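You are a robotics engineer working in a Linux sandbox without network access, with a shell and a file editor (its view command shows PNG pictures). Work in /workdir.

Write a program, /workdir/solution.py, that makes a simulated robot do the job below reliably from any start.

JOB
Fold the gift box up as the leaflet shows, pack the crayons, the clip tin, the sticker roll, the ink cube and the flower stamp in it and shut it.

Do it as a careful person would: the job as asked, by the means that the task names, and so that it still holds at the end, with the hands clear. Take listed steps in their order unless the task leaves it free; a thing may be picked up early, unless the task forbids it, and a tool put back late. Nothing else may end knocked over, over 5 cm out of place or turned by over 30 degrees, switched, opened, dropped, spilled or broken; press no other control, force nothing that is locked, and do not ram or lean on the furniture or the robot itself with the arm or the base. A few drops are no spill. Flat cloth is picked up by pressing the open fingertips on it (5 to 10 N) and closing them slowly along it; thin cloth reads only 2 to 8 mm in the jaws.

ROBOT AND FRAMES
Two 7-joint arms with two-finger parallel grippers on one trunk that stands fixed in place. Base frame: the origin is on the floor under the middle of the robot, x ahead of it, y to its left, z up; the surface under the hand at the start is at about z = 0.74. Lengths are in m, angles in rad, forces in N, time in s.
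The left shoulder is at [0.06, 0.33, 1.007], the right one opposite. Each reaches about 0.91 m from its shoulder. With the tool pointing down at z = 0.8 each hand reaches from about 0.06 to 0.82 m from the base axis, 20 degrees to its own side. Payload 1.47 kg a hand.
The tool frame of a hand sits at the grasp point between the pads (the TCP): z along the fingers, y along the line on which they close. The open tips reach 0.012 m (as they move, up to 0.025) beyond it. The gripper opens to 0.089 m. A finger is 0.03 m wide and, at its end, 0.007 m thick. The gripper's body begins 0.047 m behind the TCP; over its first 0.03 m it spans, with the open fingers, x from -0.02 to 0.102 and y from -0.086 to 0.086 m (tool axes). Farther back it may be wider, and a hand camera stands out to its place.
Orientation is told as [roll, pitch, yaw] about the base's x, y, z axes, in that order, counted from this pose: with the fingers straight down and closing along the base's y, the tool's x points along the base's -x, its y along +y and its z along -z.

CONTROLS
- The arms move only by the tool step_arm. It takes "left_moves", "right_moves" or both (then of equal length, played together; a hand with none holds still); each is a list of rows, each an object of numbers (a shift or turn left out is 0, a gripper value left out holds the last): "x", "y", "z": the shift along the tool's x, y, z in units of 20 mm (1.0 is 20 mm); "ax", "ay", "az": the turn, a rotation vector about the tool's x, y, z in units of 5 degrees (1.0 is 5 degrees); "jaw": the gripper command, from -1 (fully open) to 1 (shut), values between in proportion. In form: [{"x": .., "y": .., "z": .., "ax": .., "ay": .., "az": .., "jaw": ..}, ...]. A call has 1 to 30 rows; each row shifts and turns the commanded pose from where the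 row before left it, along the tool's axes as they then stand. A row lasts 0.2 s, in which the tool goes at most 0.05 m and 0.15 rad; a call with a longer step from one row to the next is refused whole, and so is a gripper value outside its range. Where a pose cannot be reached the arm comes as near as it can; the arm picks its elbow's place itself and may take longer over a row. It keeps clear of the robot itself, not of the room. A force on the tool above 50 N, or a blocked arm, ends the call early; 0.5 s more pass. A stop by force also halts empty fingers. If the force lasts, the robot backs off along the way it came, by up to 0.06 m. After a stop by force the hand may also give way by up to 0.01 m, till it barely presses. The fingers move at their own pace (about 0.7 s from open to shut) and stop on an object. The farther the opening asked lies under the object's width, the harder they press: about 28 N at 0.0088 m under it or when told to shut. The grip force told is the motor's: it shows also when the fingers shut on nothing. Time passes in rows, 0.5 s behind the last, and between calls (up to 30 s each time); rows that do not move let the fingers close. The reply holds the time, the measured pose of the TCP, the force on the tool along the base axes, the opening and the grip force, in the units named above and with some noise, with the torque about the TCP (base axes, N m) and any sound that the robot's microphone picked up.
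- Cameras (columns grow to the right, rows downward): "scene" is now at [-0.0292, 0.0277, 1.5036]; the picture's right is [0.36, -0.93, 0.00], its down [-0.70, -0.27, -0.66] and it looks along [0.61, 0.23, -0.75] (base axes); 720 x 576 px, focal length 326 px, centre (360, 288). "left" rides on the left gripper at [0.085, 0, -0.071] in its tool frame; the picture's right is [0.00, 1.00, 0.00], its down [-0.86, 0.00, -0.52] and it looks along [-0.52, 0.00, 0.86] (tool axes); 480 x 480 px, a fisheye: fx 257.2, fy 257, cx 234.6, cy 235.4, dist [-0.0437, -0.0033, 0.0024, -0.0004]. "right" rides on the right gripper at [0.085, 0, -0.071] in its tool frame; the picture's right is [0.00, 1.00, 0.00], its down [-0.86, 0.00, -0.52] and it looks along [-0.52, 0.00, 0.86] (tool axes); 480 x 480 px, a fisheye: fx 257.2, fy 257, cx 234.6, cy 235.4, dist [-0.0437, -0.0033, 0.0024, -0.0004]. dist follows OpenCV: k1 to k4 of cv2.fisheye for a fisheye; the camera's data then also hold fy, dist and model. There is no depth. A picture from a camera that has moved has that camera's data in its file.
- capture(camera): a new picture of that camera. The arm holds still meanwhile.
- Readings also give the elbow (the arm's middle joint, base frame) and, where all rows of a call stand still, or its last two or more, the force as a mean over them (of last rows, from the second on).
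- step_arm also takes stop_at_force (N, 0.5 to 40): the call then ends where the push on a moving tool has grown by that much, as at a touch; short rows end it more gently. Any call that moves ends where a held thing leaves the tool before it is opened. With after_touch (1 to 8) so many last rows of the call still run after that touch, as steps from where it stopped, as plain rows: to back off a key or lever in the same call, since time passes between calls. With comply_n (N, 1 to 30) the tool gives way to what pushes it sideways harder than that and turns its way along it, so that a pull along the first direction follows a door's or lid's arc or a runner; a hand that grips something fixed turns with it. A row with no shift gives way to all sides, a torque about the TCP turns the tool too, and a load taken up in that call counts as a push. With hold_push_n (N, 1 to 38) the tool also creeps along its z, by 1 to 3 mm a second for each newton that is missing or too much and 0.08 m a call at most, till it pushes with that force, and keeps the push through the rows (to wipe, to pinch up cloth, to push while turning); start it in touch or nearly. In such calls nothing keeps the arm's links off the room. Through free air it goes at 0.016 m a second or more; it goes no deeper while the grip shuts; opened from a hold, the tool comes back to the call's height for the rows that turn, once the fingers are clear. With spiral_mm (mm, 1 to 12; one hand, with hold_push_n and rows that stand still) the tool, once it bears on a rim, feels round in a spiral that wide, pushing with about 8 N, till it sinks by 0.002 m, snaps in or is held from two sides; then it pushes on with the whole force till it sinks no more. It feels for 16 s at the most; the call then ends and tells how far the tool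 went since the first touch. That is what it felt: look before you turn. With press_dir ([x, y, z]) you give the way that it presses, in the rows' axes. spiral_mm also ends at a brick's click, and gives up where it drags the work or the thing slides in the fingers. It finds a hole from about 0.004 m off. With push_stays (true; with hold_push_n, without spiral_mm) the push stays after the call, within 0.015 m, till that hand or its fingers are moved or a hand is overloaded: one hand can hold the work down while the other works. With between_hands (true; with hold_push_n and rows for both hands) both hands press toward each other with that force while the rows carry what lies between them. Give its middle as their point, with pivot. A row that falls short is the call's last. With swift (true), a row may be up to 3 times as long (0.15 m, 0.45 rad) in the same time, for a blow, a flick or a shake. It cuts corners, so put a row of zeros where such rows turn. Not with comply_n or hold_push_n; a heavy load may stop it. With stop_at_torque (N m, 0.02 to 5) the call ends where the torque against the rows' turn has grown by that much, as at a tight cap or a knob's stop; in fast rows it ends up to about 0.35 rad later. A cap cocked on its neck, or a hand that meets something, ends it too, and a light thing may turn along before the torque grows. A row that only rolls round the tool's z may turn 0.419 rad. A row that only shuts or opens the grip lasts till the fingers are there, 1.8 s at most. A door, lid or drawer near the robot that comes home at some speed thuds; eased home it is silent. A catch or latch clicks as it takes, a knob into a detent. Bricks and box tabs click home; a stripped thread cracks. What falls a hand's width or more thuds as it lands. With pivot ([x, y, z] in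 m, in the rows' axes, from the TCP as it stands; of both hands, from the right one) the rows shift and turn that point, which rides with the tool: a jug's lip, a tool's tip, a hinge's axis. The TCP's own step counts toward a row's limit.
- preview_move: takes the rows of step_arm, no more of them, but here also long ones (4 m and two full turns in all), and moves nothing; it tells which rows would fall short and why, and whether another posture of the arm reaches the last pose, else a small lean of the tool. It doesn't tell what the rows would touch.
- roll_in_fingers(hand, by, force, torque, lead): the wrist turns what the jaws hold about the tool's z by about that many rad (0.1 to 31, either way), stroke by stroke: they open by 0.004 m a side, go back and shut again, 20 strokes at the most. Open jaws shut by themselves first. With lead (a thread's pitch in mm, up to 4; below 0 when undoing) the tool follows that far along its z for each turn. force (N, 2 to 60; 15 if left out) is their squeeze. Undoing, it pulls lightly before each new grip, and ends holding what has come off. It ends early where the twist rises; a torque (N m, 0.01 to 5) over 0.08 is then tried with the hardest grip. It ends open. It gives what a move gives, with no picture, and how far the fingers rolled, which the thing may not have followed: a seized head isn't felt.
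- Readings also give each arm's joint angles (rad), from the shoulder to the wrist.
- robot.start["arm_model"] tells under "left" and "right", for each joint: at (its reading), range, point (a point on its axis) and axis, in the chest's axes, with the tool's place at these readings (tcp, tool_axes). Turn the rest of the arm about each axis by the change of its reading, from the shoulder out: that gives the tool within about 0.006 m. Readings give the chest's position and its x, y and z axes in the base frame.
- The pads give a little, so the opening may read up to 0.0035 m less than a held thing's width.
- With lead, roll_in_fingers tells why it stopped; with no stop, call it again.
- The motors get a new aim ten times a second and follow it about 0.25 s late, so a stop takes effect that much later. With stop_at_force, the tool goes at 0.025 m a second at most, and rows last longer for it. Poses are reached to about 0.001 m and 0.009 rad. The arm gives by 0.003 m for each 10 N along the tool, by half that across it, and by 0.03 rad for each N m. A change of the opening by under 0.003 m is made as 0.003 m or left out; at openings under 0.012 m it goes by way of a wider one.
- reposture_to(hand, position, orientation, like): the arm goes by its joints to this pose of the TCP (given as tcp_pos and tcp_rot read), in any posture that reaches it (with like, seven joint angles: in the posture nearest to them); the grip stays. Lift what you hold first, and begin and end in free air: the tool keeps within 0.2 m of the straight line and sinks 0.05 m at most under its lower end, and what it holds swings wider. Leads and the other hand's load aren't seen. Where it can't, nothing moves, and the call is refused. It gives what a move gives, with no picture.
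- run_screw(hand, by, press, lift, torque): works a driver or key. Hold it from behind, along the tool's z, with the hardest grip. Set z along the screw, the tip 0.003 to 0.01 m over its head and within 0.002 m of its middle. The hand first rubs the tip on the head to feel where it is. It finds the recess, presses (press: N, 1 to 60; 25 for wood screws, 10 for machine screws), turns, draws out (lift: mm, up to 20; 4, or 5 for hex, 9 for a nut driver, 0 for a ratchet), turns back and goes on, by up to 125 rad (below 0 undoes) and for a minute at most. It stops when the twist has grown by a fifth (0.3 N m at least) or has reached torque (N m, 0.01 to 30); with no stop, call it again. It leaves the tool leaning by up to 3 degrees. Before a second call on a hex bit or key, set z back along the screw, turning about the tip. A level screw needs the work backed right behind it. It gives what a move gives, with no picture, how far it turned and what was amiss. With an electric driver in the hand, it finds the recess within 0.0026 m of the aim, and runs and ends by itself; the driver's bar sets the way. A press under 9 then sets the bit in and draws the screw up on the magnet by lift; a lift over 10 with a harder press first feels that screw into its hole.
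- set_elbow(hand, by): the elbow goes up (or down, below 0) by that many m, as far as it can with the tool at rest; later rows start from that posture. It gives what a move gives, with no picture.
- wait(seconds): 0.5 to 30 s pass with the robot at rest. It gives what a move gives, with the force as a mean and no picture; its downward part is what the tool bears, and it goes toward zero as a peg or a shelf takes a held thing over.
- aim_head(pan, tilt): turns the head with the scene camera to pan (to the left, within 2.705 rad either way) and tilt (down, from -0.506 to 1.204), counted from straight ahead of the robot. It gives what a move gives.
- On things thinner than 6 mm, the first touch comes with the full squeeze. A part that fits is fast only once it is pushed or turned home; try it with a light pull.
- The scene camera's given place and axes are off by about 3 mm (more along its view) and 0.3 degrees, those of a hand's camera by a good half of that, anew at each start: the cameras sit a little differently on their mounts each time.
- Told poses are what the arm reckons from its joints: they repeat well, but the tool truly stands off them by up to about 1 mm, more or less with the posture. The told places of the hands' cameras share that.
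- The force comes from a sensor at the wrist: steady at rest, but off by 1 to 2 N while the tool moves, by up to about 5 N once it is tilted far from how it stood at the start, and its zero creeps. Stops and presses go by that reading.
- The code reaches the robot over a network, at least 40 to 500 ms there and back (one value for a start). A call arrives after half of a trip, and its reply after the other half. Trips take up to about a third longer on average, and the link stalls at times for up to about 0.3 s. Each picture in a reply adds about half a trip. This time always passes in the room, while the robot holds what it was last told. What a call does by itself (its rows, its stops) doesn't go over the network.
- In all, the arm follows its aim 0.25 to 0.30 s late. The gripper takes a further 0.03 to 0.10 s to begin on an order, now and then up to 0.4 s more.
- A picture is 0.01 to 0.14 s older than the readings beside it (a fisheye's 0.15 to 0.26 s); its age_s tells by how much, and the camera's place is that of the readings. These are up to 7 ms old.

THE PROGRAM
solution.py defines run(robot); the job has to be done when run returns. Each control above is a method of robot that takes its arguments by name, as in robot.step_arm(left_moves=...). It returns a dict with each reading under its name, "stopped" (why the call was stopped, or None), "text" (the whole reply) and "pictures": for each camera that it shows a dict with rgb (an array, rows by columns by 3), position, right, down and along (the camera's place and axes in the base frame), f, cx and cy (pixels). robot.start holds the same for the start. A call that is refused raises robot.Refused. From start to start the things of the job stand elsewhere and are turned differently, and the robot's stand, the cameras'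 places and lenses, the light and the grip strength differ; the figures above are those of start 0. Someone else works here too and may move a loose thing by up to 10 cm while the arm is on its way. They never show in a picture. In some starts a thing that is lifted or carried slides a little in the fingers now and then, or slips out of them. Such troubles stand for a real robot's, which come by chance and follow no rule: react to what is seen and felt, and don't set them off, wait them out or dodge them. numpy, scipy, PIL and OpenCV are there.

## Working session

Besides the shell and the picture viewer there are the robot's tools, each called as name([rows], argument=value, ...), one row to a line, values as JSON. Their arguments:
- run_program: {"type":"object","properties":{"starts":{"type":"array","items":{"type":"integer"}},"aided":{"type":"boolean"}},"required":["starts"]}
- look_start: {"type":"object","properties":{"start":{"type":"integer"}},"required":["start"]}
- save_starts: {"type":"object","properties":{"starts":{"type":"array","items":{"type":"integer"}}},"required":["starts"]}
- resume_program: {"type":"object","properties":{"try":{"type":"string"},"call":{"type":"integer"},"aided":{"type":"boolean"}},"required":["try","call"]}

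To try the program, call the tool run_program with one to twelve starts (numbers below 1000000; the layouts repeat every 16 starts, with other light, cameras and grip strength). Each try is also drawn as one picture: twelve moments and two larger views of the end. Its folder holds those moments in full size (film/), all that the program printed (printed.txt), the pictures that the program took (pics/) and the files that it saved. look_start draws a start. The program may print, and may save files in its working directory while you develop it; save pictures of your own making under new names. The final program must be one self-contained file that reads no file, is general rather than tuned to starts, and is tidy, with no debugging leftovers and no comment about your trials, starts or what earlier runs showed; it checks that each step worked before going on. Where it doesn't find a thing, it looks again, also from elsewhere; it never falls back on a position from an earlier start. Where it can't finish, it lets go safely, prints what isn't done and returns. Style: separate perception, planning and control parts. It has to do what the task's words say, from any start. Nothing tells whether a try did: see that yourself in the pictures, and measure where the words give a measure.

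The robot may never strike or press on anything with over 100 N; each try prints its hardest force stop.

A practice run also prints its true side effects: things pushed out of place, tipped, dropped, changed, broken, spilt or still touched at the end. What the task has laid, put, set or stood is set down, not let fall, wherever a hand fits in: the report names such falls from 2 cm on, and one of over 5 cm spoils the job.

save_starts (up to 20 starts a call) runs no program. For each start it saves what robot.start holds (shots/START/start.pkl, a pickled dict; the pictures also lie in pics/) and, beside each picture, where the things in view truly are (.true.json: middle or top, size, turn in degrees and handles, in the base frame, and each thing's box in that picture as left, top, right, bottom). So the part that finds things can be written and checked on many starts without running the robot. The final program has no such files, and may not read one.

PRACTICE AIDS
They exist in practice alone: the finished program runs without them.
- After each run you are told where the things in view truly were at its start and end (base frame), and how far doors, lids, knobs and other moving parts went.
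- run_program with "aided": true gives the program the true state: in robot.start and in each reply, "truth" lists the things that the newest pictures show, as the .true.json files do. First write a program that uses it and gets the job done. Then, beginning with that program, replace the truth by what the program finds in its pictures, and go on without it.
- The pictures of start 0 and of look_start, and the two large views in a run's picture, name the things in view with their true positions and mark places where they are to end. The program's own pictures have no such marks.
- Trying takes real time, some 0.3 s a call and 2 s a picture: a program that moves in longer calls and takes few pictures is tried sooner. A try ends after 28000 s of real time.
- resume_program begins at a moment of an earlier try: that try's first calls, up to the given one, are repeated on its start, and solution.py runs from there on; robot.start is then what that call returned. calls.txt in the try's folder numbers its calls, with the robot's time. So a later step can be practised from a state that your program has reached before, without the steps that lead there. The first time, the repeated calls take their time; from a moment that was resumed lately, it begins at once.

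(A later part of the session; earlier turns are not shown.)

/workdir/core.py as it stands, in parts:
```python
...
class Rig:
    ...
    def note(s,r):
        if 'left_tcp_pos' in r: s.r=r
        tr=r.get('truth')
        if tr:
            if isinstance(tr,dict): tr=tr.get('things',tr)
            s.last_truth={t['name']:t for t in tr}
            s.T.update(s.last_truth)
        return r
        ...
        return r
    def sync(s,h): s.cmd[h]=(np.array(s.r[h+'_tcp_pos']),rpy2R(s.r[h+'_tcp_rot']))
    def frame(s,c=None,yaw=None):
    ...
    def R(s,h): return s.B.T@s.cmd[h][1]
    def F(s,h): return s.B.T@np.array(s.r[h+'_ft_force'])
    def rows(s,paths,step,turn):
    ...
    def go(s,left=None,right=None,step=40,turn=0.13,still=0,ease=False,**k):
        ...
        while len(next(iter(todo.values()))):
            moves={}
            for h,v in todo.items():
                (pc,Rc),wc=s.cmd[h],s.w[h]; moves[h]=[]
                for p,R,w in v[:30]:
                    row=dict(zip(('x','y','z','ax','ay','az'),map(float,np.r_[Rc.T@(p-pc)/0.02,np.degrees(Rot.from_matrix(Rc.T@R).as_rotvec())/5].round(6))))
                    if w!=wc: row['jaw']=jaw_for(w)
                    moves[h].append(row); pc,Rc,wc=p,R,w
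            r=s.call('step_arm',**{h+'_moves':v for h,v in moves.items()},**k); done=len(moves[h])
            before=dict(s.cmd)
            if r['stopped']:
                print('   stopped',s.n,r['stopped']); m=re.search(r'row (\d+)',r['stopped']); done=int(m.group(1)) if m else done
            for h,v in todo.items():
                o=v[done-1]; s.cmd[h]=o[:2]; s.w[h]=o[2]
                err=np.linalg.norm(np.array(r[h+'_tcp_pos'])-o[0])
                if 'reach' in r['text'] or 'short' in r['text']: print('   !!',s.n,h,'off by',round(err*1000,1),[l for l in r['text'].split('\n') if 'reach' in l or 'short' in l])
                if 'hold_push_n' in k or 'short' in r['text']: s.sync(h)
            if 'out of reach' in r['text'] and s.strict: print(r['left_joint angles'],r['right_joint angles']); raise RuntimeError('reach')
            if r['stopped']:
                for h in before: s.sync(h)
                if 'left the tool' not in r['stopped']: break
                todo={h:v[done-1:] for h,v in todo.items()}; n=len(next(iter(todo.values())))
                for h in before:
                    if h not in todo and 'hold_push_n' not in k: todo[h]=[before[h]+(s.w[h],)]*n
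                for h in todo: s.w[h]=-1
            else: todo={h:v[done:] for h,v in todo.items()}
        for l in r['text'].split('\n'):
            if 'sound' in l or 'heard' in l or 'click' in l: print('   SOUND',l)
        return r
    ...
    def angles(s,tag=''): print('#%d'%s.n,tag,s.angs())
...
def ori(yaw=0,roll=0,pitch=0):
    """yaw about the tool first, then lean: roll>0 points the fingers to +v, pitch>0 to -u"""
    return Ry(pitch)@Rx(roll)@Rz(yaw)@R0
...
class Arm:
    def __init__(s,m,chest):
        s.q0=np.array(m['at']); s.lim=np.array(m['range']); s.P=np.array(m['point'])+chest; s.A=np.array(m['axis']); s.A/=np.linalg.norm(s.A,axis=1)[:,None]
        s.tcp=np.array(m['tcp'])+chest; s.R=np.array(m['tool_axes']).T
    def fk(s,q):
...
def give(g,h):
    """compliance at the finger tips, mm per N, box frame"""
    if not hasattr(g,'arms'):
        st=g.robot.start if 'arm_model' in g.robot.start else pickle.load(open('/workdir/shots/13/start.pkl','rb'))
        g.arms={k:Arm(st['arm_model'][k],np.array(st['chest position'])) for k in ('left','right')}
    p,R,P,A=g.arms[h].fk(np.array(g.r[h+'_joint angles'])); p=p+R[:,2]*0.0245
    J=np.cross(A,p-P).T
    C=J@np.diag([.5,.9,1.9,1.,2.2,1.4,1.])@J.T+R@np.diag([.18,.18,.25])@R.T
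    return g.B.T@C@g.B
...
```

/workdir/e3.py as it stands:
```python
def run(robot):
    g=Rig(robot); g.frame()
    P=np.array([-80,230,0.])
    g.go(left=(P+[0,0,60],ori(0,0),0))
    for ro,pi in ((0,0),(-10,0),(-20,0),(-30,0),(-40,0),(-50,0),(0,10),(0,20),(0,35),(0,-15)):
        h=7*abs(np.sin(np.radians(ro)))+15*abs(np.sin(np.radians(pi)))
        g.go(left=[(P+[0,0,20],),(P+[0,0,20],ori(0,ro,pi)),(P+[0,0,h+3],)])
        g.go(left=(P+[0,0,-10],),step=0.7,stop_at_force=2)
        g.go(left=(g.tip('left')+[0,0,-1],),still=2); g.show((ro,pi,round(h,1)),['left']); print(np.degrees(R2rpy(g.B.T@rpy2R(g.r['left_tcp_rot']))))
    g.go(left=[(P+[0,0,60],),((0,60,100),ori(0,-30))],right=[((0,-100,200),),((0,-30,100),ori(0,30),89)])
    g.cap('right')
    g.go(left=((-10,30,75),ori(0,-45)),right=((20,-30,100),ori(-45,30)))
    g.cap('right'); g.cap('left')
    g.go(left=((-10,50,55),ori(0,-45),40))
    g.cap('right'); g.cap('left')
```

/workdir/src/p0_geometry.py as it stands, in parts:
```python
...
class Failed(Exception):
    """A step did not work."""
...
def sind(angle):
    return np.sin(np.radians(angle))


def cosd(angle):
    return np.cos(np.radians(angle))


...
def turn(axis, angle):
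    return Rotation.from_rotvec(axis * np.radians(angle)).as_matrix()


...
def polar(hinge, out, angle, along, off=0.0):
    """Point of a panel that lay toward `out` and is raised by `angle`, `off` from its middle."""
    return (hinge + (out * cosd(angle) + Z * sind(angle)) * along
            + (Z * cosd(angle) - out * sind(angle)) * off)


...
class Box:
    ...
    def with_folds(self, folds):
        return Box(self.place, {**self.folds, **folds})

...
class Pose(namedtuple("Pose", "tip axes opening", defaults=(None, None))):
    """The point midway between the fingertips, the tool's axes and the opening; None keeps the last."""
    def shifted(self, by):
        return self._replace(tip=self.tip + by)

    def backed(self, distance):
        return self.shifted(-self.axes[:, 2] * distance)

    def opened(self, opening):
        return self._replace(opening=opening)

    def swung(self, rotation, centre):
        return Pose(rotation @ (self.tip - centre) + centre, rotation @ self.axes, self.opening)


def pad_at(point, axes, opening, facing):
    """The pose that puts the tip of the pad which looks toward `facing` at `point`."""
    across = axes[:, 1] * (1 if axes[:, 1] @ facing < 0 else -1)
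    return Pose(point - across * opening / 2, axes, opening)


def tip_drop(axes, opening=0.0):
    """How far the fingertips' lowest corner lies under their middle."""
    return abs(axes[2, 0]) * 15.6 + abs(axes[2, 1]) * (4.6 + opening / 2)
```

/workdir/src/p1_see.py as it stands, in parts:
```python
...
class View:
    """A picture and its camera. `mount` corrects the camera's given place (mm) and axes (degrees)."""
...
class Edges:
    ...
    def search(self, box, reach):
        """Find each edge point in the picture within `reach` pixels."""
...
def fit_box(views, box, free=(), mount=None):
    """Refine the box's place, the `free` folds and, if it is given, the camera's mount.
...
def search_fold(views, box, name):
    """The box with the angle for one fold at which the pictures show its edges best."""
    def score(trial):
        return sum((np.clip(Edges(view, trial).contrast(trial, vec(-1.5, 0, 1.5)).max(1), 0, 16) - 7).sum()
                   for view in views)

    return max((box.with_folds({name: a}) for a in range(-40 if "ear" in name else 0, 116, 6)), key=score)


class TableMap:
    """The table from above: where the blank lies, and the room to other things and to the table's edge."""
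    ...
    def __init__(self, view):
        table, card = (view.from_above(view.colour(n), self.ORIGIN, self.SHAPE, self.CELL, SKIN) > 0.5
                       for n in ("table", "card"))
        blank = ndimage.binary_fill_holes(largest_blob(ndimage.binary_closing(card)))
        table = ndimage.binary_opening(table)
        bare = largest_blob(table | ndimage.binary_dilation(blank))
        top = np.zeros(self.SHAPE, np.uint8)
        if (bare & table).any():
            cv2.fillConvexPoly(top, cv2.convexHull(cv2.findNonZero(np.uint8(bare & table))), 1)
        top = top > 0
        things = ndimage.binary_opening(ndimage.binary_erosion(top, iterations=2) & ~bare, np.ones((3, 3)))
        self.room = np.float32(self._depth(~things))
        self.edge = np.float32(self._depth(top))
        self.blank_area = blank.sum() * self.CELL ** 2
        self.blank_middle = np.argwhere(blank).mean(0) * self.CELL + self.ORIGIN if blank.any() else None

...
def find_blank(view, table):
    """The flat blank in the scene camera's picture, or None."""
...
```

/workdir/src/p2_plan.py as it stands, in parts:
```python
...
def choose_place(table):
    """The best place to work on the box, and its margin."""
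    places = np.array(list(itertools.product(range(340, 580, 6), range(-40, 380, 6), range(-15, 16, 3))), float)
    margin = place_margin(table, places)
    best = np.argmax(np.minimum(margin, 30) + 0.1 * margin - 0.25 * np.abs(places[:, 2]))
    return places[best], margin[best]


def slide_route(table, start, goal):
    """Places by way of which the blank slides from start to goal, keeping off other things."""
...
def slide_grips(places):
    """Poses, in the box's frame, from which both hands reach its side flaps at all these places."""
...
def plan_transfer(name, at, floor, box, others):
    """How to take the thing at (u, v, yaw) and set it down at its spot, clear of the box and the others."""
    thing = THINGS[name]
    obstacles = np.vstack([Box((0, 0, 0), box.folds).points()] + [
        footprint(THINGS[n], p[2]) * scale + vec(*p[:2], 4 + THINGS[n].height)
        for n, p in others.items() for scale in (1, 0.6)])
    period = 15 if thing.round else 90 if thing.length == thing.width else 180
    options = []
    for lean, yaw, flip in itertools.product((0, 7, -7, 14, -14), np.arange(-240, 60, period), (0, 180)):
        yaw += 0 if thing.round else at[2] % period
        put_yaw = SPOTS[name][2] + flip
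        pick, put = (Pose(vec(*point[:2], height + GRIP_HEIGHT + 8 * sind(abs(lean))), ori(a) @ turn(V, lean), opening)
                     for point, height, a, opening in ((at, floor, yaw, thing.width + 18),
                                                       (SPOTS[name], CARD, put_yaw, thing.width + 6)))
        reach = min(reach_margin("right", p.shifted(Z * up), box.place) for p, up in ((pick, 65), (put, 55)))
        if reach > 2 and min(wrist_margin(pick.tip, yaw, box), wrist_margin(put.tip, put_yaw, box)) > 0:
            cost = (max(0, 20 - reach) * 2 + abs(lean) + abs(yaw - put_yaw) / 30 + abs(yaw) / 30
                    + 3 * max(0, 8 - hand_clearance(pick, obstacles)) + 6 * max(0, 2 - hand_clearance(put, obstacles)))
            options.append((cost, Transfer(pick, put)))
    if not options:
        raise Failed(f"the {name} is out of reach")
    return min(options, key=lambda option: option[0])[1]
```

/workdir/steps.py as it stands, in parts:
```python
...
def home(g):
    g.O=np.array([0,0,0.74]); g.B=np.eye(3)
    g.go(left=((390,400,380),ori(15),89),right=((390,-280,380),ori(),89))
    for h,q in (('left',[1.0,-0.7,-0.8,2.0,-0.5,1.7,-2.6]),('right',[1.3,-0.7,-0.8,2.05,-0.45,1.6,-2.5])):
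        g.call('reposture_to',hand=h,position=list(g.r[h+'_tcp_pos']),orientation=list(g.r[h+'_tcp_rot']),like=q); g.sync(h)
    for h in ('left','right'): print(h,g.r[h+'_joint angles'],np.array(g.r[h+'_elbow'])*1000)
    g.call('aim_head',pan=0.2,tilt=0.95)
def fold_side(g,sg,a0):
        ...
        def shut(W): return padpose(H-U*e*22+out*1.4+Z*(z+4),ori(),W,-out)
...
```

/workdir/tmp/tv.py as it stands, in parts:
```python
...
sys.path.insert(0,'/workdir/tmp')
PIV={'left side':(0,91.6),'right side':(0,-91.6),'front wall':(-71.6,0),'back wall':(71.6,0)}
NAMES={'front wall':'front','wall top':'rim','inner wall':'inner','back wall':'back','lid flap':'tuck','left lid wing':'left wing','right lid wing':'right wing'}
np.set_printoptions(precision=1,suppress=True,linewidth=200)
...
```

```bash
cd /workdir && cat > src/p3_hands.py <<'E'

# ======================================================================================
# Control: the hands
# ======================================================================================

OPEN = 89.0
ROWS_PER_CALL = 30
JOINT_GIVE = np.diag([0.5, 0.9, 1.9, 1.0, 2.2, 1.4, 1.0])
TOOL_GIVE = np.diag([0.18, 0.18, 0.25])
YAW_FROM = {"left": -35, "right": -315}


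def finger_length(opening):
    """From the TCP to the fingertips, which swing forward as the jaws shut."""
    swing = np.linspace(48.7, 0, 50)
    gap = 2 * (9 + 35.465 * cosd(swing) - 42.039 * sind(swing))
    return np.interp(opening, gap, 35.465 * sind(swing) + 42.039 * cosd(swing)) - 30.039


def tcp(pose):
    return pose.backed(finger_length(pose.opening)).tip


def attitude(hand, axes):
    """The tool's lean about x and y, and its yaw as counted within that wrist's range."""
    axis = np.cross(-Z, axes[:, 2])
    lean = axis * np.degrees(np.arctan2(np.linalg.norm(axis), -axes[2, 2])) / max(np.linalg.norm(axis), 1e-12)
    upright = turn(lean, -1) @ axes @ TOOL_DOWN
    yaw = np.degrees(np.arctan2(upright[1, 0], upright[0, 0]))
    return vec(*lean[:2], (yaw - YAW_FROM[hand]) % 360 + YAW_FROM[hand])


def between(hand, a, b, share):
    x, y, yaw = attitude(hand, a.axes) * (1 - share) + attitude(hand, b.axes) * share
    return Pose(a.tip * (1 - share) + b.tip * share, turn(vec(x, y, 0), 1) @ ori(yaw),
                a.opening if a.opening == b.opening else a.opening * (1 - share) + b.opening * share)


def row(a, b):
    """The row of step_arm that leads from one pose to the next."""
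    shift, swing = a.axes.T @ (tcp(b) - tcp(a)), Rotation.from_matrix(a.axes.T @ b.axes).as_rotvec()
    values = dict(zip(("x", "y", "z", "ax", "ay", "az"), np.r_[shift / 20, np.degrees(swing) / 5].round(6).tolist()))
    return values if a.opening == b.opening else {**values, "jaw": float(np.clip(1 - 2 * b.opening / OPEN, -1, 1))}


class Hands:
    """Both arms. Poses and forces are given in the frame at `place`, which is the box's once it is known."""

    def __init__(self, robot):
        self.robot, self.reading, self.model = robot, robot.start, robot.start.get("arm_model")
        self.place, self.clicks = np.zeros(3), 0
        self.aims = {hand: self._measured(hand, self.opening(hand)) for hand in SIDE}

    def call(self, control, **arguments):
        reply = getattr(self.robot, control)(**arguments)
        self.clicks += sum(line.count("click") for line in re.findall(r"heard:.*", reply["text"]))
        if "left_tcp_pos" in reply:
            self.reading = reply
        return reply

    def picture(self, camera):
        return self.call("capture", camera=camera)["pictures"][camera]

    def _measured(self, hand, opening):
        axes = Rotation.from_euler("xyz", self.reading[hand + "_tcp_rot"]).as_matrix() @ TOOL_DOWN
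        point = np.array(self.reading[hand + "_tcp_pos"]) * 1000 - TABLE_TOP
        return Pose(point + axes[:, 2] * finger_length(opening), axes, opening)

    def _local(self, pose):
        return pose.shifted(-vec(*self.place[:2], 0)).swung(turn(Z, -self.place[2]), 0)

    def aim(self, hand):
        return self._local(self.aims[hand])

    def pose(self, hand):
        return self._local(self._measured(hand, self.aims[hand].opening))

    def force(self, hand):
        return turn(Z, -self.place[2]) @ self.reading[hand + "_ft_force"]

    def opening(self, hand):
        return self.reading[hand + "_opening"] * 1000

    def give(self, hand):
        """How far the fingertips yield to a force, as a matrix in mm per N."""
        model, rotation, shift, joints = self.model[hand], np.eye(3), np.zeros(3), []
        changes = np.subtract(self.reading[hand + "_joint angles"], model["at"])
        for point, axis, change in zip(model["point"], model["axis"], changes):
            point, axis = rotation @ point + shift, rotation @ axis
            joints.append((point, axis))
            swing = turn(axis, np.degrees(change))
            rotation, shift = swing @ rotation, swing @ (shift - point) + point
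        tool = rotation @ np.transpose(model["tool_axes"])
        tip = rotation @ model["tcp"] + shift + tool[:, 2] * finger_length(0) / 1000
        levers = np.transpose([np.cross(axis, tip - point) for point, axis in joints])
        frame = turn(Z, self.place[2])
        return frame.T @ (levers @ JOINT_GIVE @ levers.T + tool @ TOOL_GIVE @ tool.T) @ frame

    def _complete(self, hand, path, count, ease):
        """The path in the table frame, from the present aim on, with nothing left out."""
        poses = [self.aim(hand)]
        for pose in path + path[-1:] * (count - len(path)):
            poses.append(Pose(*(old if new is None else new for old, new in zip(poses[-1], pose))))
        if ease:
            back = poses[-2].tip - poses[-1].tip
            poses[-1:-1] = [poses[-1].shifted(back * min(share, gap / max(np.linalg.norm(back), 1e-6)))
                            for gap, share in ((25, 0.6), (11, 0.35), (4, 0.15), (1.5, 0.05))]
        return [self.aims[hand]] + [p.swung(turn(Z, self.place[2]), 0).shifted(vec(*self.place[:2], 0))
                                    for p in poses[1:]]

    def go(self, step=40, swing=8.0, still=0, ease=False, touch=None, **paths):
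        """Move the named hands together, each through a pose or a list of poses.

        A row goes at most `step` mm and `swing` degrees; `still` rows of rest follow; `ease` slows
        down toward the end. With `touch` the move ends at that force; the result tells if it did.
        """
        paths = {hand: path if isinstance(path, list) else [path] for hand, path in paths.items()}
        count = max(map(len, paths.values()))
        paths = {hand: self._complete(hand, path, count, ease) for hand, path in paths.items()}
        frames = []
        for legs in zip(*(zip(path, path[1:]) for path in paths.values())):
            rows = 1
            for hand, (a, b) in zip(paths, legs):
                change = np.abs(attitude(hand, b.axes) - attitude(hand, a.axes))
                angle = np.linalg.norm(change) + 0.3 * min(change[2], np.linalg.norm(change[:2]))
                rows = max(rows, int(np.ceil(max(np.linalg.norm(tcp(b) - tcp(a)) / step, angle / swing) - 1e-6)))
            frames += [{hand: between(hand, a, b, k / rows) for hand, (a, b) in zip(paths, legs)}
                       for k in range(1, rows + 1)]
        return self._play(frames + frames[-1:] * still, {"stop_at_force": touch} if touch else {})

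    def _play(self, frames, options):
        while frames:
            batch = frames[:ROWS_PER_CALL]
            moves = {hand + "_moves": [row(a[hand], b[hand]) for a, b in zip([self.aims] + batch, batch)]
                     for hand in batch[0]}
            reply = self.call("step_arm", **moves, **options)
            stop, wanted = reply["stopped"] or "", dict(self.aims)
            done = int(re.search(r"row (\d+)", stop).group(1)) if re.search(r"row \d", stop) else len(batch)
            self.aims.update(batch[done - 1])
            if stop or "out of reach" in reply["text"]:
                self.aims = {hand: self._measured(hand, self.aims[hand].opening) for hand in SIDE}
            if "out of reach" in reply["text"]:
                raise Failed("a pose is out of reach")
            if "as much as was asked" in stop:
                return True
            if stop and "left the tool" not in stop:
                raise Failed(stop)
            frames = [{**wanted, **frame} for frame in frames[done - 1:]] if stop else frames[done:]
            if stop:
                self.aims = {hand: aim.opened(aim.opening + 1e-6) for hand, aim in self.aims.items()}
        return False

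    def reposture(self, hand, joints):
        self.call("reposture_to", hand=hand, position=list(self.reading[hand + "_tcp_pos"]),
                  orientation=list(self.reading[hand + "_tcp_rot"]), like=joints)
        self.aims[hand] = self._measured(hand, self.aims[hand].opening)

    def press(self, force, **poses):
        """Come down on these poses and press there."""
        self.go(**{hand: pose.shifted(Z) for hand, pose in poses.items()}, ease=True)
        self.go(**{hand: [pose, pose.shifted(-self.give(hand) @ Z * force)] for hand, pose in poses.items()},
                step=3, still=1)

    def bear(self, hand, force):
        """Add a downward push to what the hand holds."""
        self.go(**{hand: self.aim(hand).shifted(-self.give(hand) @ Z * force)}, step=3)

    def lift(self, *hands, by=Z * 70):
        """Take the push off first, so that nothing is dragged, and then rise."""
        self.go(**{hand: [Pose(self.pose(hand).tip + shift) for shift in (0, Z * 12, by)] for hand in hands}, step=25)

    def seek(self, hand, direction, force, zero):
        """Creep along `direction` until the hand pushes with this force; `zero` is the reading when free."""
        for _ in range(8):
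            push = (zero - self.force(hand)) @ direction
            if abs(push - force) < 0.25 * force + 0.2:
                return
            shift = self.give(hand) @ direction * (force - push) if push > 0.6 else direction * 1.2
            self.go(**{hand: self.aim(hand).shifted(shift)}, still=2)
        raise Failed(f"the {hand} hand feels nothing to push on")

    def expect_grip(self, hand, least, most, what):
        if not least <= self.opening(hand) <= most:
            raise Failed(f"the {hand} hand has not got hold of {what}")

    def let_go(self):
        """Loosen both grips and draw the fingers back."""
        for hand in SIDE:
            pose = self.pose(hand)
            if pose.tip[2] < 230:
                loose = pose.opened(max(pose.opening, min(self.opening(hand) + 12, OPEN)))
                self.go(**{hand: [pose, loose, loose, loose.backed(60)]}, step=15)
E
cat > src/p4_steps.py <<'E'

# ======================================================================================
# Control: the steps of the job
# ======================================================================================

HOME = {"left": Pose(vec(390, 400, 380), ori(15), OPEN), "right": Pose(vec(390, -280, 380), ori(), OPEN)}
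ELBOW_OUT = {"left": [1.0, -0.7, -0.8, 2.0, -0.5, 1.7, -2.6], "right": [1.3, -0.7, -0.8, 2.05, -0.45, 1.6, -2.5]}
HEAD_AIMS = ((0.2, 0.95), (0.35, 0.85), (0.05, 1.05))
PARKED = Pose(vec(-20, 230, 150), ori(0, -10))
FROM_SIDE = Pose(vec(0, -150, 200), ori(0, 20), OPEN)
FROM_TOP = Pose(vec(45, -52, 195), ori(-90, 20), OPEN)
FROM_BEHIND = Pose(vec(40, -90, 220), ori(-170, 15), OPEN)
FROM_FRONT = Pose(vec(-50, -120, 180), ori(-30, 15), OPEN)
LID_HINGE = BACK_HINGE + Z * WALL


class Work:
    """The hands, and what has been seen of the table, the box and the things."""

    def __init__(self, robot):
        self.hands, self.mount = Hands(robot), np.zeros(6)
        self.scene = self.table = self.box = self.goal = None
        self.things = {}

    def believe(self, box):
        self.box, self.hands.place = box, box.place

    def view(self, pose=None):
        """A picture from the right hand, which first goes to the pose if there is one."""
        if pose is not None:
            self.hands.go(right=pose, still=1)
        return View(self.hands.picture("right"), self.mount)

    def look(self, poses, folds=(), calibrate=False):
        """See where the box stands and measure the folds, which are given with their expected angles."""
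        views = [self.view(pose) for pose in poses]
        for another in (FROM_FRONT, FROM_SIDE.shifted(Z * 50), None):
            box = measure_box(views, self.box.with_folds(dict(folds)), list(folds), self.mount if calibrate else None)
            if box:
                return self.believe(box)
            if another:
                views.append(self.view(another))
        raise Failed("the box is not to be seen")

    def unfolded(self, least, *names):
        return [name for name in names if self.box.angle(name) < least]


# ---- Laying the blank where both hands can work on it ----

def survey(work):
    """With the arms out of the way, map the table and find the blank."""
    hands = work.hands
    hands.place = np.zeros(3)
    hands.go(**HOME)
    for hand, joints in ELBOW_OUT.items():
        hands.reposture(hand, joints)
    for pan, tilt in HEAD_AIMS:
        hands.call("aim_head", pan=pan, tilt=tilt)
        work.scene = View(hands.picture("scene"))
        work.table = TableMap(work.scene)
        box = find_blank(work.scene, work.table)
        if box:
            work.goal = choose_place(work.table)
            return work.believe(box)
    raise Failed("the flat box is not to be seen")


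def slide(hands, grips, route):
    """Press on both side flaps and slide the blank, a little too far as it lags behind the fingers."""
    hands.press(11, **grips)
    start, paths, last = {hand: hands.aim(hand) for hand in SIDE}, {hand: [] for hand in SIDE}, np.zeros(3)
    for place in route:
        move = turn(Z, -hands.place[2]) @ (place - hands.place) * [1.2, 1.2, 1.35]
        count = int(np.linalg.norm((move - last) / [12, 12, 3.5])) + 1
        for u, v, yaw in np.linspace(last, move, count + 1)[1:]:
            for hand, grip in grips.items():
                paths[hand].append(start[hand].shifted(turn(Z, yaw) @ grip.tip - grip.tip + vec(u, v, 0)))
        last = move
    hands.go(**paths, still=1)
    hands.lift(*SIDE)


def lay_out(work):
    hands = work.hands
    survey(work)
    for _ in range(5):
        route = slide_route(work.table, work.box.place, work.goal)
        grips = slide_grips([work.box.place] + route)
        hands.go(**{hand: grip.shifted(Z * 70) for hand, grip in grips.items()}, still=1)
        seen = fit_box([work.view()], work.box)
        if seen.support["all"] < 0.6 or np.linalg.norm(seen.place - work.box.place) > 15:
            survey(work)
            continue
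        if not near(work.box.place, work.goal, 20, 6):
            slide(hands, grips, route)
            work.believe(Box(work.goal))
        hands.go(left=PARKED)
        work.look([FROM_BEHIND, FROM_TOP, FROM_SIDE], calibrate=True)
        if near(work.box.place, work.goal, 30, 10):
            return
    raise Failed("the flat box does not slide to where it can be folded")


# ---- Side walls and ears ----

RIGHT_HINGE = -V * HALF_WIDTH + Z * SKIN


def pin(hands, hand, v, lean, **other):
    """Hold the card down with shut fingers, while the other hand goes to its pose."""
    axes = ori(0, -lean * SIDE[hand])
    pose = Pose(vec(0, v * SIDE[hand], CARD + tip_drop(axes)), axes, 0)
    hands.go(**{hand: pose.shifted(Z * 65)}, **other)
    hands.press(20, **{hand: pose})


def crease_right(hands):
    """With the right flap held down, push on the blank's far edge and raise all the rest by it."""
    def edge(angle):
        return polar(RIGHT_HINGE, V, angle, 2 * HALF_WIDTH + WALL, -1.0)

    def carried(angle, push):
        return Pose(start + edge(angle) - edge(0) - give @ polar(0, V, angle, push))

    beside = pad_at(vec(0, 141, 2), ori(0, -4), OPEN, -V)
    pin(hands, "right", 116, 25, left=beside.shifted(Z * 48))
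    hands.go(left=beside, ease=True, still=2)
    zero, give = hands.force("left"), hands.give("left")
    hands.seek("left", -Z, 1.5, zero)
    touching = hands.aim("left").shifted(V * (HALF_WIDTH + WALL - 141))
    hands.go(left=[touching, touching.shifted(-give @ V * 3)], step=3, still=2)
    hands.seek("left", -V, 6, zero)
    start = hands.pose("left").tip
    hands.go(left=[carried(a, 6) for a in (1, 2.5, 4.5, 7.5, 11, *np.linspace(15, 48, 8))]
             + [carried(a, 5) for a in (42, 36, 30, 24, 19)] + [carried(16, 0), carried(16, -20)], step=20)


def crease_left(hands, goal):
    """Scoop up the raised left flap, pinch it and fold it up while drawing the blank to the goal."""
    def scoop(angle, along, opening=OPEN):
        return pad_at(polar(RIGHT_HINGE, V, angle, along, -SKIN), ori(0, -40), opening, -V)

    def pinched(angle):
        return Pose(polar(RIGHT_HINGE, V, angle, 202), ori(0, angle - 90), 0)

    hands.go(left=[scoop(15, 255), scoop(9, 250), scoop(1.35, 245)], ease=True)
    hands.go(left=[scoop(*p) for p in ((1.45, 227), (2, 218), (5, 214), (10, 211), (16, 207))]
             + [scoop(a, 202) for a in (22, 29, 36, 43, 50)] + [scoop(50, 202, 45), scoop(50, 202, 15), pinched(50)],
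             step=20, still=2)
    hands.expect_grip("left", 1.2, 6, "the left flap")
    hands.go(left=[pinched(a) for a in (55, 60, 65, 70, 65, 60, 55, 50)])
    hands.lift("right", by=vec(0, -25, 70))
    move = turn(Z, -hands.place[2]) @ (goal - hands.place) + V * 11
    path = []
    for share in np.linspace(0, 1, 13)[1:]:
        angle, hinge = 50 + 45 * share, polar(RIGHT_HINGE, V, 50.3 - 50 * share, 2 * HALF_WIDTH)
        pose = Pose(polar(hinge, V, angle, 18.8), ori(0, angle - 90))
        path.append(pose.swung(turn(Z, move[2] * share), 0).shifted(move * [share, share, 0]))
    hands.go(left=path)
    hands.place = goal
    tip = hands.aim("left").tip
    hands.go(left=[Pose(tip + V * 5, ori(0, -10)), Pose(tip + vec(0, 8, 5), ori(0, -20), 45), Pose(vec(0, 125, 75))],
             step=15)


def crease_sides(work):
    """Bend both side flaps off the table, so that a finger gets under them."""
    crease_right(work.hands)
    crease_left(work.hands, work.goal)
    work.box.place = work.goal
    work.hands.go(left=PARKED)
    work.look([FROM_TOP, FROM_SIDE], {"left side": 46, "right side": 25})
    if work.unfolded(14, "left side", "right side"):
        raise Failed("the side flaps stay flat")


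def fold_side(hands, hand, rest):
    """Push a side wall over as far as it goes, so that it springs back to upright."""
    out = V * SIDE[hand]
    hinge = out * HALF_WIDTH + Z * SKIN

    def finger(angle):
        if angle < 60:
            edge = polar(hinge, out, angle, WALL, -SKIN)
            return edge + out * 4 - Z * min(edge[2] - 3, 11)
        return polar(hinge, out, angle, np.interp(angle, (100, 130), (33, 38)), -SKIN) + out * 4 - Z * 2.3

    pin(hands, OTHER[hand], 40, 15, **{hand: Pose(out * 160 + Z * 80, ori(0, -30 * SIDE[hand]), 0)})
    hands.go(**{hand: [Pose(out * 150 + Z * 45), Pose(finger(rest - 10) + out * 8)]}, ease=True)
    give = hands.give(hand)
    pushes = [(a, 2) for a in np.arange(rest, 136, 7)] + [(140, 6), (143, 10), (146, 14), (149, 18), (152, 20), (153, 21)]
    hands.go(**{hand: [Pose(finger(a) + give @ (polar(0, out, a, 0, push) - out * 3 * (a < 60))) for a, push in pushes]},
             still=6)
    hands.go(**{hand: [Pose(finger(140)), Pose(finger(95) + Z * 15), Pose(out * 125 + Z * 70)]})
    hands.lift(OTHER[hand], by=Z * 80)


def ears(*hands):
    return [f"{hand} {end} ear" for hand in hands for end in ("front", "back")]


def fold_sides(work):
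    for hand in ("right", "left"):
        if work.unfolded(76, hand + " side"):
            fold_side(work.hands, hand, np.clip(work.box.angle(hand + " side"), 20, 45))
    work.hands.go(left=PARKED)
    work.look([FROM_TOP, FROM_SIDE], {"left side": 82, "right side": 82, **dict.fromkeys(ears(*SIDE), -31)})
    if work.unfolded(76, "left side", "right side"):
        raise Failed("a side wall does not stay up")


def crimp_ear(hands, hand, end, gap):
    """Sweep an ear round with one finger and squeeze it against its wall, so that it stays square."""
    out, ahead = V * SIDE[hand], U * end
    hinge = out * HALF_WIDTH + ahead * EAR_HINGE

    def sweep(angle, opening=None, height=7):
        along, back = ahead * cosd(angle) - out * sind(angle), out * cosd(angle) + ahead * sind(angle)
        point = (hinge + along * np.interp(angle, (25, 80, 110, 160), (46, 33, 33, 38))
                 + back * (SKIN + 15.3 * abs(back[0])) + out * 8 * np.clip(3 * back @ out, 0, 1)
                 + Z * (height + np.interp(angle, (20, 70), (1.5, 3))))
        axes = ori(0, -SIDE[hand] * np.interp(angle, (20, 70), (10, 0)))
        return pad_at(point, axes, opening or np.interp(angle, (30, 80), (0, 44)), out)

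    def squeeze(opening):
        return pad_at(hinge - ahead * 22 + out * SKIN + Z * 11, ori(), opening, -out)

    hands.go(**{hand: [sweep(-65, height=65), sweep(-65)]}, ease=True)
    hands.go(**{hand: [sweep(a) for a in (*range(-55, 16, 10), *range(25, 116, 15))]
                + [sweep(128, 36), squeeze(27), squeeze(gap)]}, step=25, still=2)
    hands.go(**{hand: [squeeze(27), sweep(125), sweep(105), sweep(85), sweep(75, 44), sweep(75, 44, 70)]}, step=25)


def crimp_ears(work, hand):
    for name, end, gap in zip(ears(hand), (-1, 1), (17, 13)):
        if work.unfolded(77, name):
            crimp_ear(work.hands, hand, end, gap if work.box.angle(name) < 40 else gap - 3)


def fold_left_ears(work):
    hands = work.hands
    pin(hands, "right", 40, 15, left=Pose(vec(-60, 150, 90), ori(0, -10), 0))
    crimp_ears(work, "left")
    hands.lift("right", by=Z * 80)
    hands.go(left=[hands.aim("left").shifted(Z * 30), PARKED])
    work.look([FROM_TOP, FROM_SIDE], {"left side": 82, **dict.fromkeys(ears("left"), 86)})
    if work.unfolded(77, *ears("left")):
        raise Failed("a left ear does not stay in")


def hold_left_wall(work):
    hands, grip = work.hands, Pose(vec(10, HALF_WIDTH, 16), ori(180), 36)
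    if hands.aim("left").tip[2] > 50:
        hands.go(left=[grip.shifted(vec(0, 50, 100)), grip.shifted(Z * 55)])
        hands.go(left=grip, ease=True)
        hands.go(left=[grip.opened(18), grip.opened(0)], still=2)
        work.box.folds["left side"] = 90
    hands.expect_grip("left", 1.2, 6, "the left wall")


def fold_right_ears(work):
    hold_left_wall(work)
    work.look([FROM_SIDE])
    crimp_ears(work, "right")
    work.hands.go(right=work.hands.aim("right").shifted(Z * 30))
    work.look([FROM_FRONT, FROM_SIDE], {"right side": 82, **dict.fromkeys(ears("right"), 85)})
    if work.unfolded(77, *ears("right")):
        raise Failed("a right ear does not stay in")


# ---- Front wall ----

RIM_HINGE = FRONT_HINGE + Z * 43.2


def raise_front(hands):
    """Tip the box back to get a finger under the front panel, and push that upright."""
    def behind(edge, lean, overlap):
        axes = ori(90, 24, -lean)
        return Pose(edge + axes[:, 2] * overlap - axes[:, 1] * np.sign(axes[0, 1]) * 7.5, axes, 0)

    def edge(angle):
        return polar(FRONT_HINGE, -U, angle, 91.4, -SKIN)

    def tipped(pose, angle):
        return pose.swung(turn(V, angle), U * HALF_DEPTH)

    held, under = hands.aim("left"), behind(turn(V, 12) @ (edge(0) - U * HALF_DEPTH) + vec(HALF_DEPTH, 0, -5), 28, 16)
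    hands.go(right=Pose(vec(-60, -110, 130), ori(90), 0))
    hands.go(left=tipped(held, 12), right=under.shifted(vec(-22, 0, 45)))
    hands.go(right=[under.shifted(-U * 22), under], step=20, ease=True)
    hands.go(left=[tipped(held, a) for a in (9, 6, 3, 0)] + [held.shifted(-Z * 1.5)],
             right=[behind(edge(a) + U * min(6, a / 10), np.interp(a, (45, 84), (28, 0)), np.interp(a, (45, 90), (16, 9)))
                    for a in (29, 30, 32, 35, 42, 49, 56, 63, 70, 77, 84, 90)], step=20, still=1)


def roll_over(hands):
    """Push the top of the front panel over the ears, then draw it down against the wall with the far finger."""
    def over(angle, opening=0):
        point = polar(RIM_HINGE, -U, 90 + angle, 41, -SKIN) + U * np.interp(angle, (0, 15, 70), (6, 10, 3))
        return Pose(point - U * (opening / 2 + 7.5) + Z * 6.1 * min(1, angle / 40), ori(90, 24), opening)

    def astride(angle, along):
        hinge = polar(RIM_HINGE, -U, 90 + min(angle - 12, 98), 6.5)
        point, roll = polar(hinge, -U, 90 + angle, along, -SKIN), np.interp(angle, (90, 135), (24, 14))
        return pad_at(point + U + Z * 15 * sind(roll), ori(90, roll), point[0] + 73, -U)

    def squeeze(height, pitch, opening):
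        point = vec(opening - 72 - (43 - height) * sind(max(pitch, 0)), 0, height + 3.6)
        return pad_at(point, ori(90, 14, pitch), opening, -U)

    hands.go(right=[over(a) for a in (7, 14, 21, 28, 28, 38, 48, 58, 68)] + [over(72, 20), over(76, 40), over(84, 40)],
             step=15, still=1)
    hands.go(right=[astride(*p) for p in ((95, 33), (105, 34), (115, 35), (125, 37), (135, 39), (145, 41), (152, 43))],
             step=15, still=1)
    hands.go(right=squeeze(6, 8, 31), step=5, swing=2.3)
    hands.go(right=[squeeze(*p) for p in ((7, 8, 26), (8, 8, 22), (9, 5, 19), (10, 3, 16), (11, 1, 13), (11, 0, 10),
                                          (11, -1, 7), (9, 1, 7))], still=2)
    hands.expect_grip("right", 8, 15, "the doubled front wall")


def latch_front(hands):
    """Press on the wall's top and ease the squeeze, until its tabs click into their slots."""
    held, squeezed, clicks = hands.aim("left"), hands.aim("right"), hands.clicks
    top = Pose(vec(-67, 58, 47.5 + tip_drop(ori(180, -30)) - 1), ori(180, -30), 0)
    hands.bear("right", 8)
    hands.go(left=[held.opened(30), held.opened(30).shifted(Z * 60), top.shifted(vec(0, 15, 30))])
    hands.press(12, left=top)
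    for opening in (14, 18, 24):
        hands.go(right=squeezed.opened(opening), still=3)
        if hands.clicks - clicks >= 2:
            break
        hands.go(right=squeezed, still=2)
    hands.bear("left", 8)
    hands.go(right=[squeezed.opened(30)] * 3 + [squeezed.opened(30).backed(65)])
    hands.lift("left", by=vec(0, 40, 60))
    if hands.clicks - clicks < 2:
        raise Failed("the tabs do not click into their slots")


def fold_front(work):
    hands = work.hands
    hold_left_wall(work)
    raise_front(hands)
    roll_over(hands)
    latch_front(hands)
    hands.go(left=PARKED._replace(axes=ori(200, -15)), right=FROM_SIDE)
    work.box.folds.update({**dict.fromkeys(["left side", "right side", *ears(*SIDE)], 89), "rim": 85, "inner": 95})
    work.look([FROM_SIDE, FROM_TOP], {"front": 89})
    if work.unfolded(84, "front"):
        raise Failed("the front wall does not stay up")


# ---- Back wall, wings and tuck ----

def raise_lid(hands):
    """Hold the front wall, tip the box forward to get a finger under the right wing, and push the lid upright."""
    def under(corner, overlap):
        axes = ori(-90, 40)
        point = corner + axes[:, 2] * overlap / sind(40) - axes[:, 0] * np.sign(axes[1, 0]) * 15
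        return pad_at(point, axes, OPEN, -U)

    def corner(angle):
        return polar(BACK_HINGE, U, angle, 125, -SKIN) - V * 122

    def tipped(pose, angle):
        return pose.swung(turn(V, -angle), -U * 73)

    grip = Pose(vec(-68.35, 48, 19), ori(-90, -22), 40)
    hands.go(left=grip.backed(75), right=FROM_SIDE._replace(axes=ori(-90, 30)).shifted(U * 80))
    hands.go(left=grip, ease=True)
    hands.go(left=[grip.opened(22), grip.opened(0)], still=2)
    hands.expect_grip("left", 7, 13, "the front wall")
    grip, raised = grip.opened(0), turn(V, -12) @ (corner(0) + U * 73) - vec(73, 0, 14)
    hands.go(left=tipped(grip, 12), right=under(raised, -15))
    hands.go(right=under(raised, 9), step=15, still=1)
    hands.go(left=[tipped(grip, a) for a in (9, 6, 3, 0)] + [grip.shifted(-Z * 1.5)],
             right=[under(corner(a), np.interp(a, (24, 60), (10, 15)))
                    for a in (24, 25, 27, 31, 37, 44, 51, 58, 65, 72, 79, 85, 90)], step=20, still=1)


def wing_pose(hand, angle, opening=0, forward=0.0, outward=31):
    """Fingers on a wing of the upright lid, with the wing folded by `angle`."""
    side, swing = SIDE[hand], turn(Z, angle * SIDE[hand])
    point = LID_HINGE + V * side * LID_HALF_WIDTH + Z * 96 + swing @ (V * side * outward - U * forward)
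    return Pose(point, swing @ ori(90 * side, -20 * side), opening)


def tuck_pose(hand, opening=0, back=90.0, lean=0.0):
    """Fingers on the tuck, with back wall and lid in line at the angle `back`."""
    hinge = polar(BACK_HINGE, U, back, WALL + LID_LENGTH) + V * 50 * SIDE[hand]
    return Pose(polar(hinge, U, 90 + lean, 12), turn(V, -lean) @ ori(-90 * SIDE[hand], -22 * SIDE[hand]), opening)


def take_tuck(hands, hand, via):
    hands.go(**{hand: via + [tuck_pose(hand, 50).backed(50)]})
    hands.go(**{hand: [tuck_pose(hand, opening) for opening in (50, 14, 0)]}, step=20, still=2)
    hands.expect_grip(hand, 1.2, 6, "the tuck")
    hands.bear(hand, 5)


def fold_wing(hands, hand):
    """Twist the pinched wing forward, then squeeze it against the lid so that it stays square."""
    side = SIDE[hand]

    def astride(angle, opening=None):
        swing, half = turn(Z, (angle / 2 - 90) * side), 90 - angle / 2
        point = LID_HINGE + V * side * LID_HALF_WIDTH + Z * 94 + swing @ V * side * (14 - 25 * cosd(half))
        return Pose(point, swing @ ori(90, -20 * side), 50 * sind(half) + CARD * cosd(half) if opening is None else opening)

    hands.expect_grip(hand, 1.2, 6, f"the {hand} wing")
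    hands.go(**{hand: [wing_pose(hand, a) for a in (*np.linspace(0, 125, 9)[1:], 125, *np.linspace(125, 70, 6))]}, still=1)
    loose, round_it = wing_pose(hand, 70, 26), astride(60, 76)
    hands.go(**{hand: [loose, loose.backed(42), loose.backed(42).shifted(V * side * 45),
                       round_it.shifted(vec(20, 62 * side, 40)), round_it.shifted(vec(40, 28 * side, 0))]})
    hands.go(**{hand: round_it}, step=20, still=1)
    hands.go(**{hand: [astride(a) for a in (65, 80, 95, 110, 125, 140, 152)] + [astride(170, 0)]}, step=15, still=3)
    hands.expect_grip(hand, 4.2, 10, f"the folded {hand} wing")
    hands.go(**{hand: [astride(140), astride(110), astride(85), astride(80, 60),
                       astride(80, 60).shifted(vec(0, 25 * side, 36))]}, step=20, still=1)


def fold_lid(work):
    """Raise the back wall and fold wings and tuck, while one hand or the other holds the lid upright."""
    hands = work.hands
    raise_lid(hands)
    hands.go(right=[wing_pose("right", 0, OPEN, 43), wing_pose("right", 0, 40, 18.6, 0), wing_pose("right", 0, 14, 5, 0),
                    wing_pose("right", 0, outward=0)], step=20, still=2)
    hands.expect_grip("right", 1.2, 6, "the lid")
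    hands.bear("right", 5)
    loose = hands.pose("left").opened(36)
    take_tuck(hands, "left", [loose, loose.backed(75), Pose(vec(-40, 130, 210), ori(270, -22), 50)])
    hands.go(right=[wing_pose("right", 0, opening, outward=outward) for opening, outward in ((0, 0), (20, 0), (20, 31), (0, 31))],
             step=20, still=2)
    fold_wing(hands, "right")
    take_tuck(hands, "right", [Pose(vec(60, -115, 225), ori(90, 22), 50)])
    hands.go(left=[tuck_pose("left"), tuck_pose("left", 30), tuck_pose("left", 30).backed(50),
                   Pose(vec(50, 135, 250), ori(180, -20), 40), wing_pose("left", 0, 40).backed(60)])
    hands.go(left=[wing_pose("left", 0, opening) for opening in (40, 14, 0)], step=20, still=2)
    fold_wing(hands, "left")
    hands.go(left=Pose(vec(-20, 240, 250), ori(160, -15), 26))
    hands.go(right=[tuck_pose("right", 0, 90 - 50 * share, 55 * share) for share in np.linspace(0.1, 1, 10)], still=1)
    hands.go(right=[tuck_pose("right", 0, 40 + 5 * share, 55 - 40 * share) for share in np.linspace(0.25, 1, 4)]
             + [tuck_pose("right", 30, 45, 15), tuck_pose("right", 30, 45, 15).backed(60)], still=1)
    work.look([FROM_SIDE, FROM_FRONT], {"back": 41, "tuck": 54, "left wing": 92, "right wing": 92})
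    if work.unfolded(25, "back", "tuck") or work.unfolded(80, "left wing", "right wing"):
        raise Failed("the lid's folds do not stay")
E
```

```text
(no output)
```

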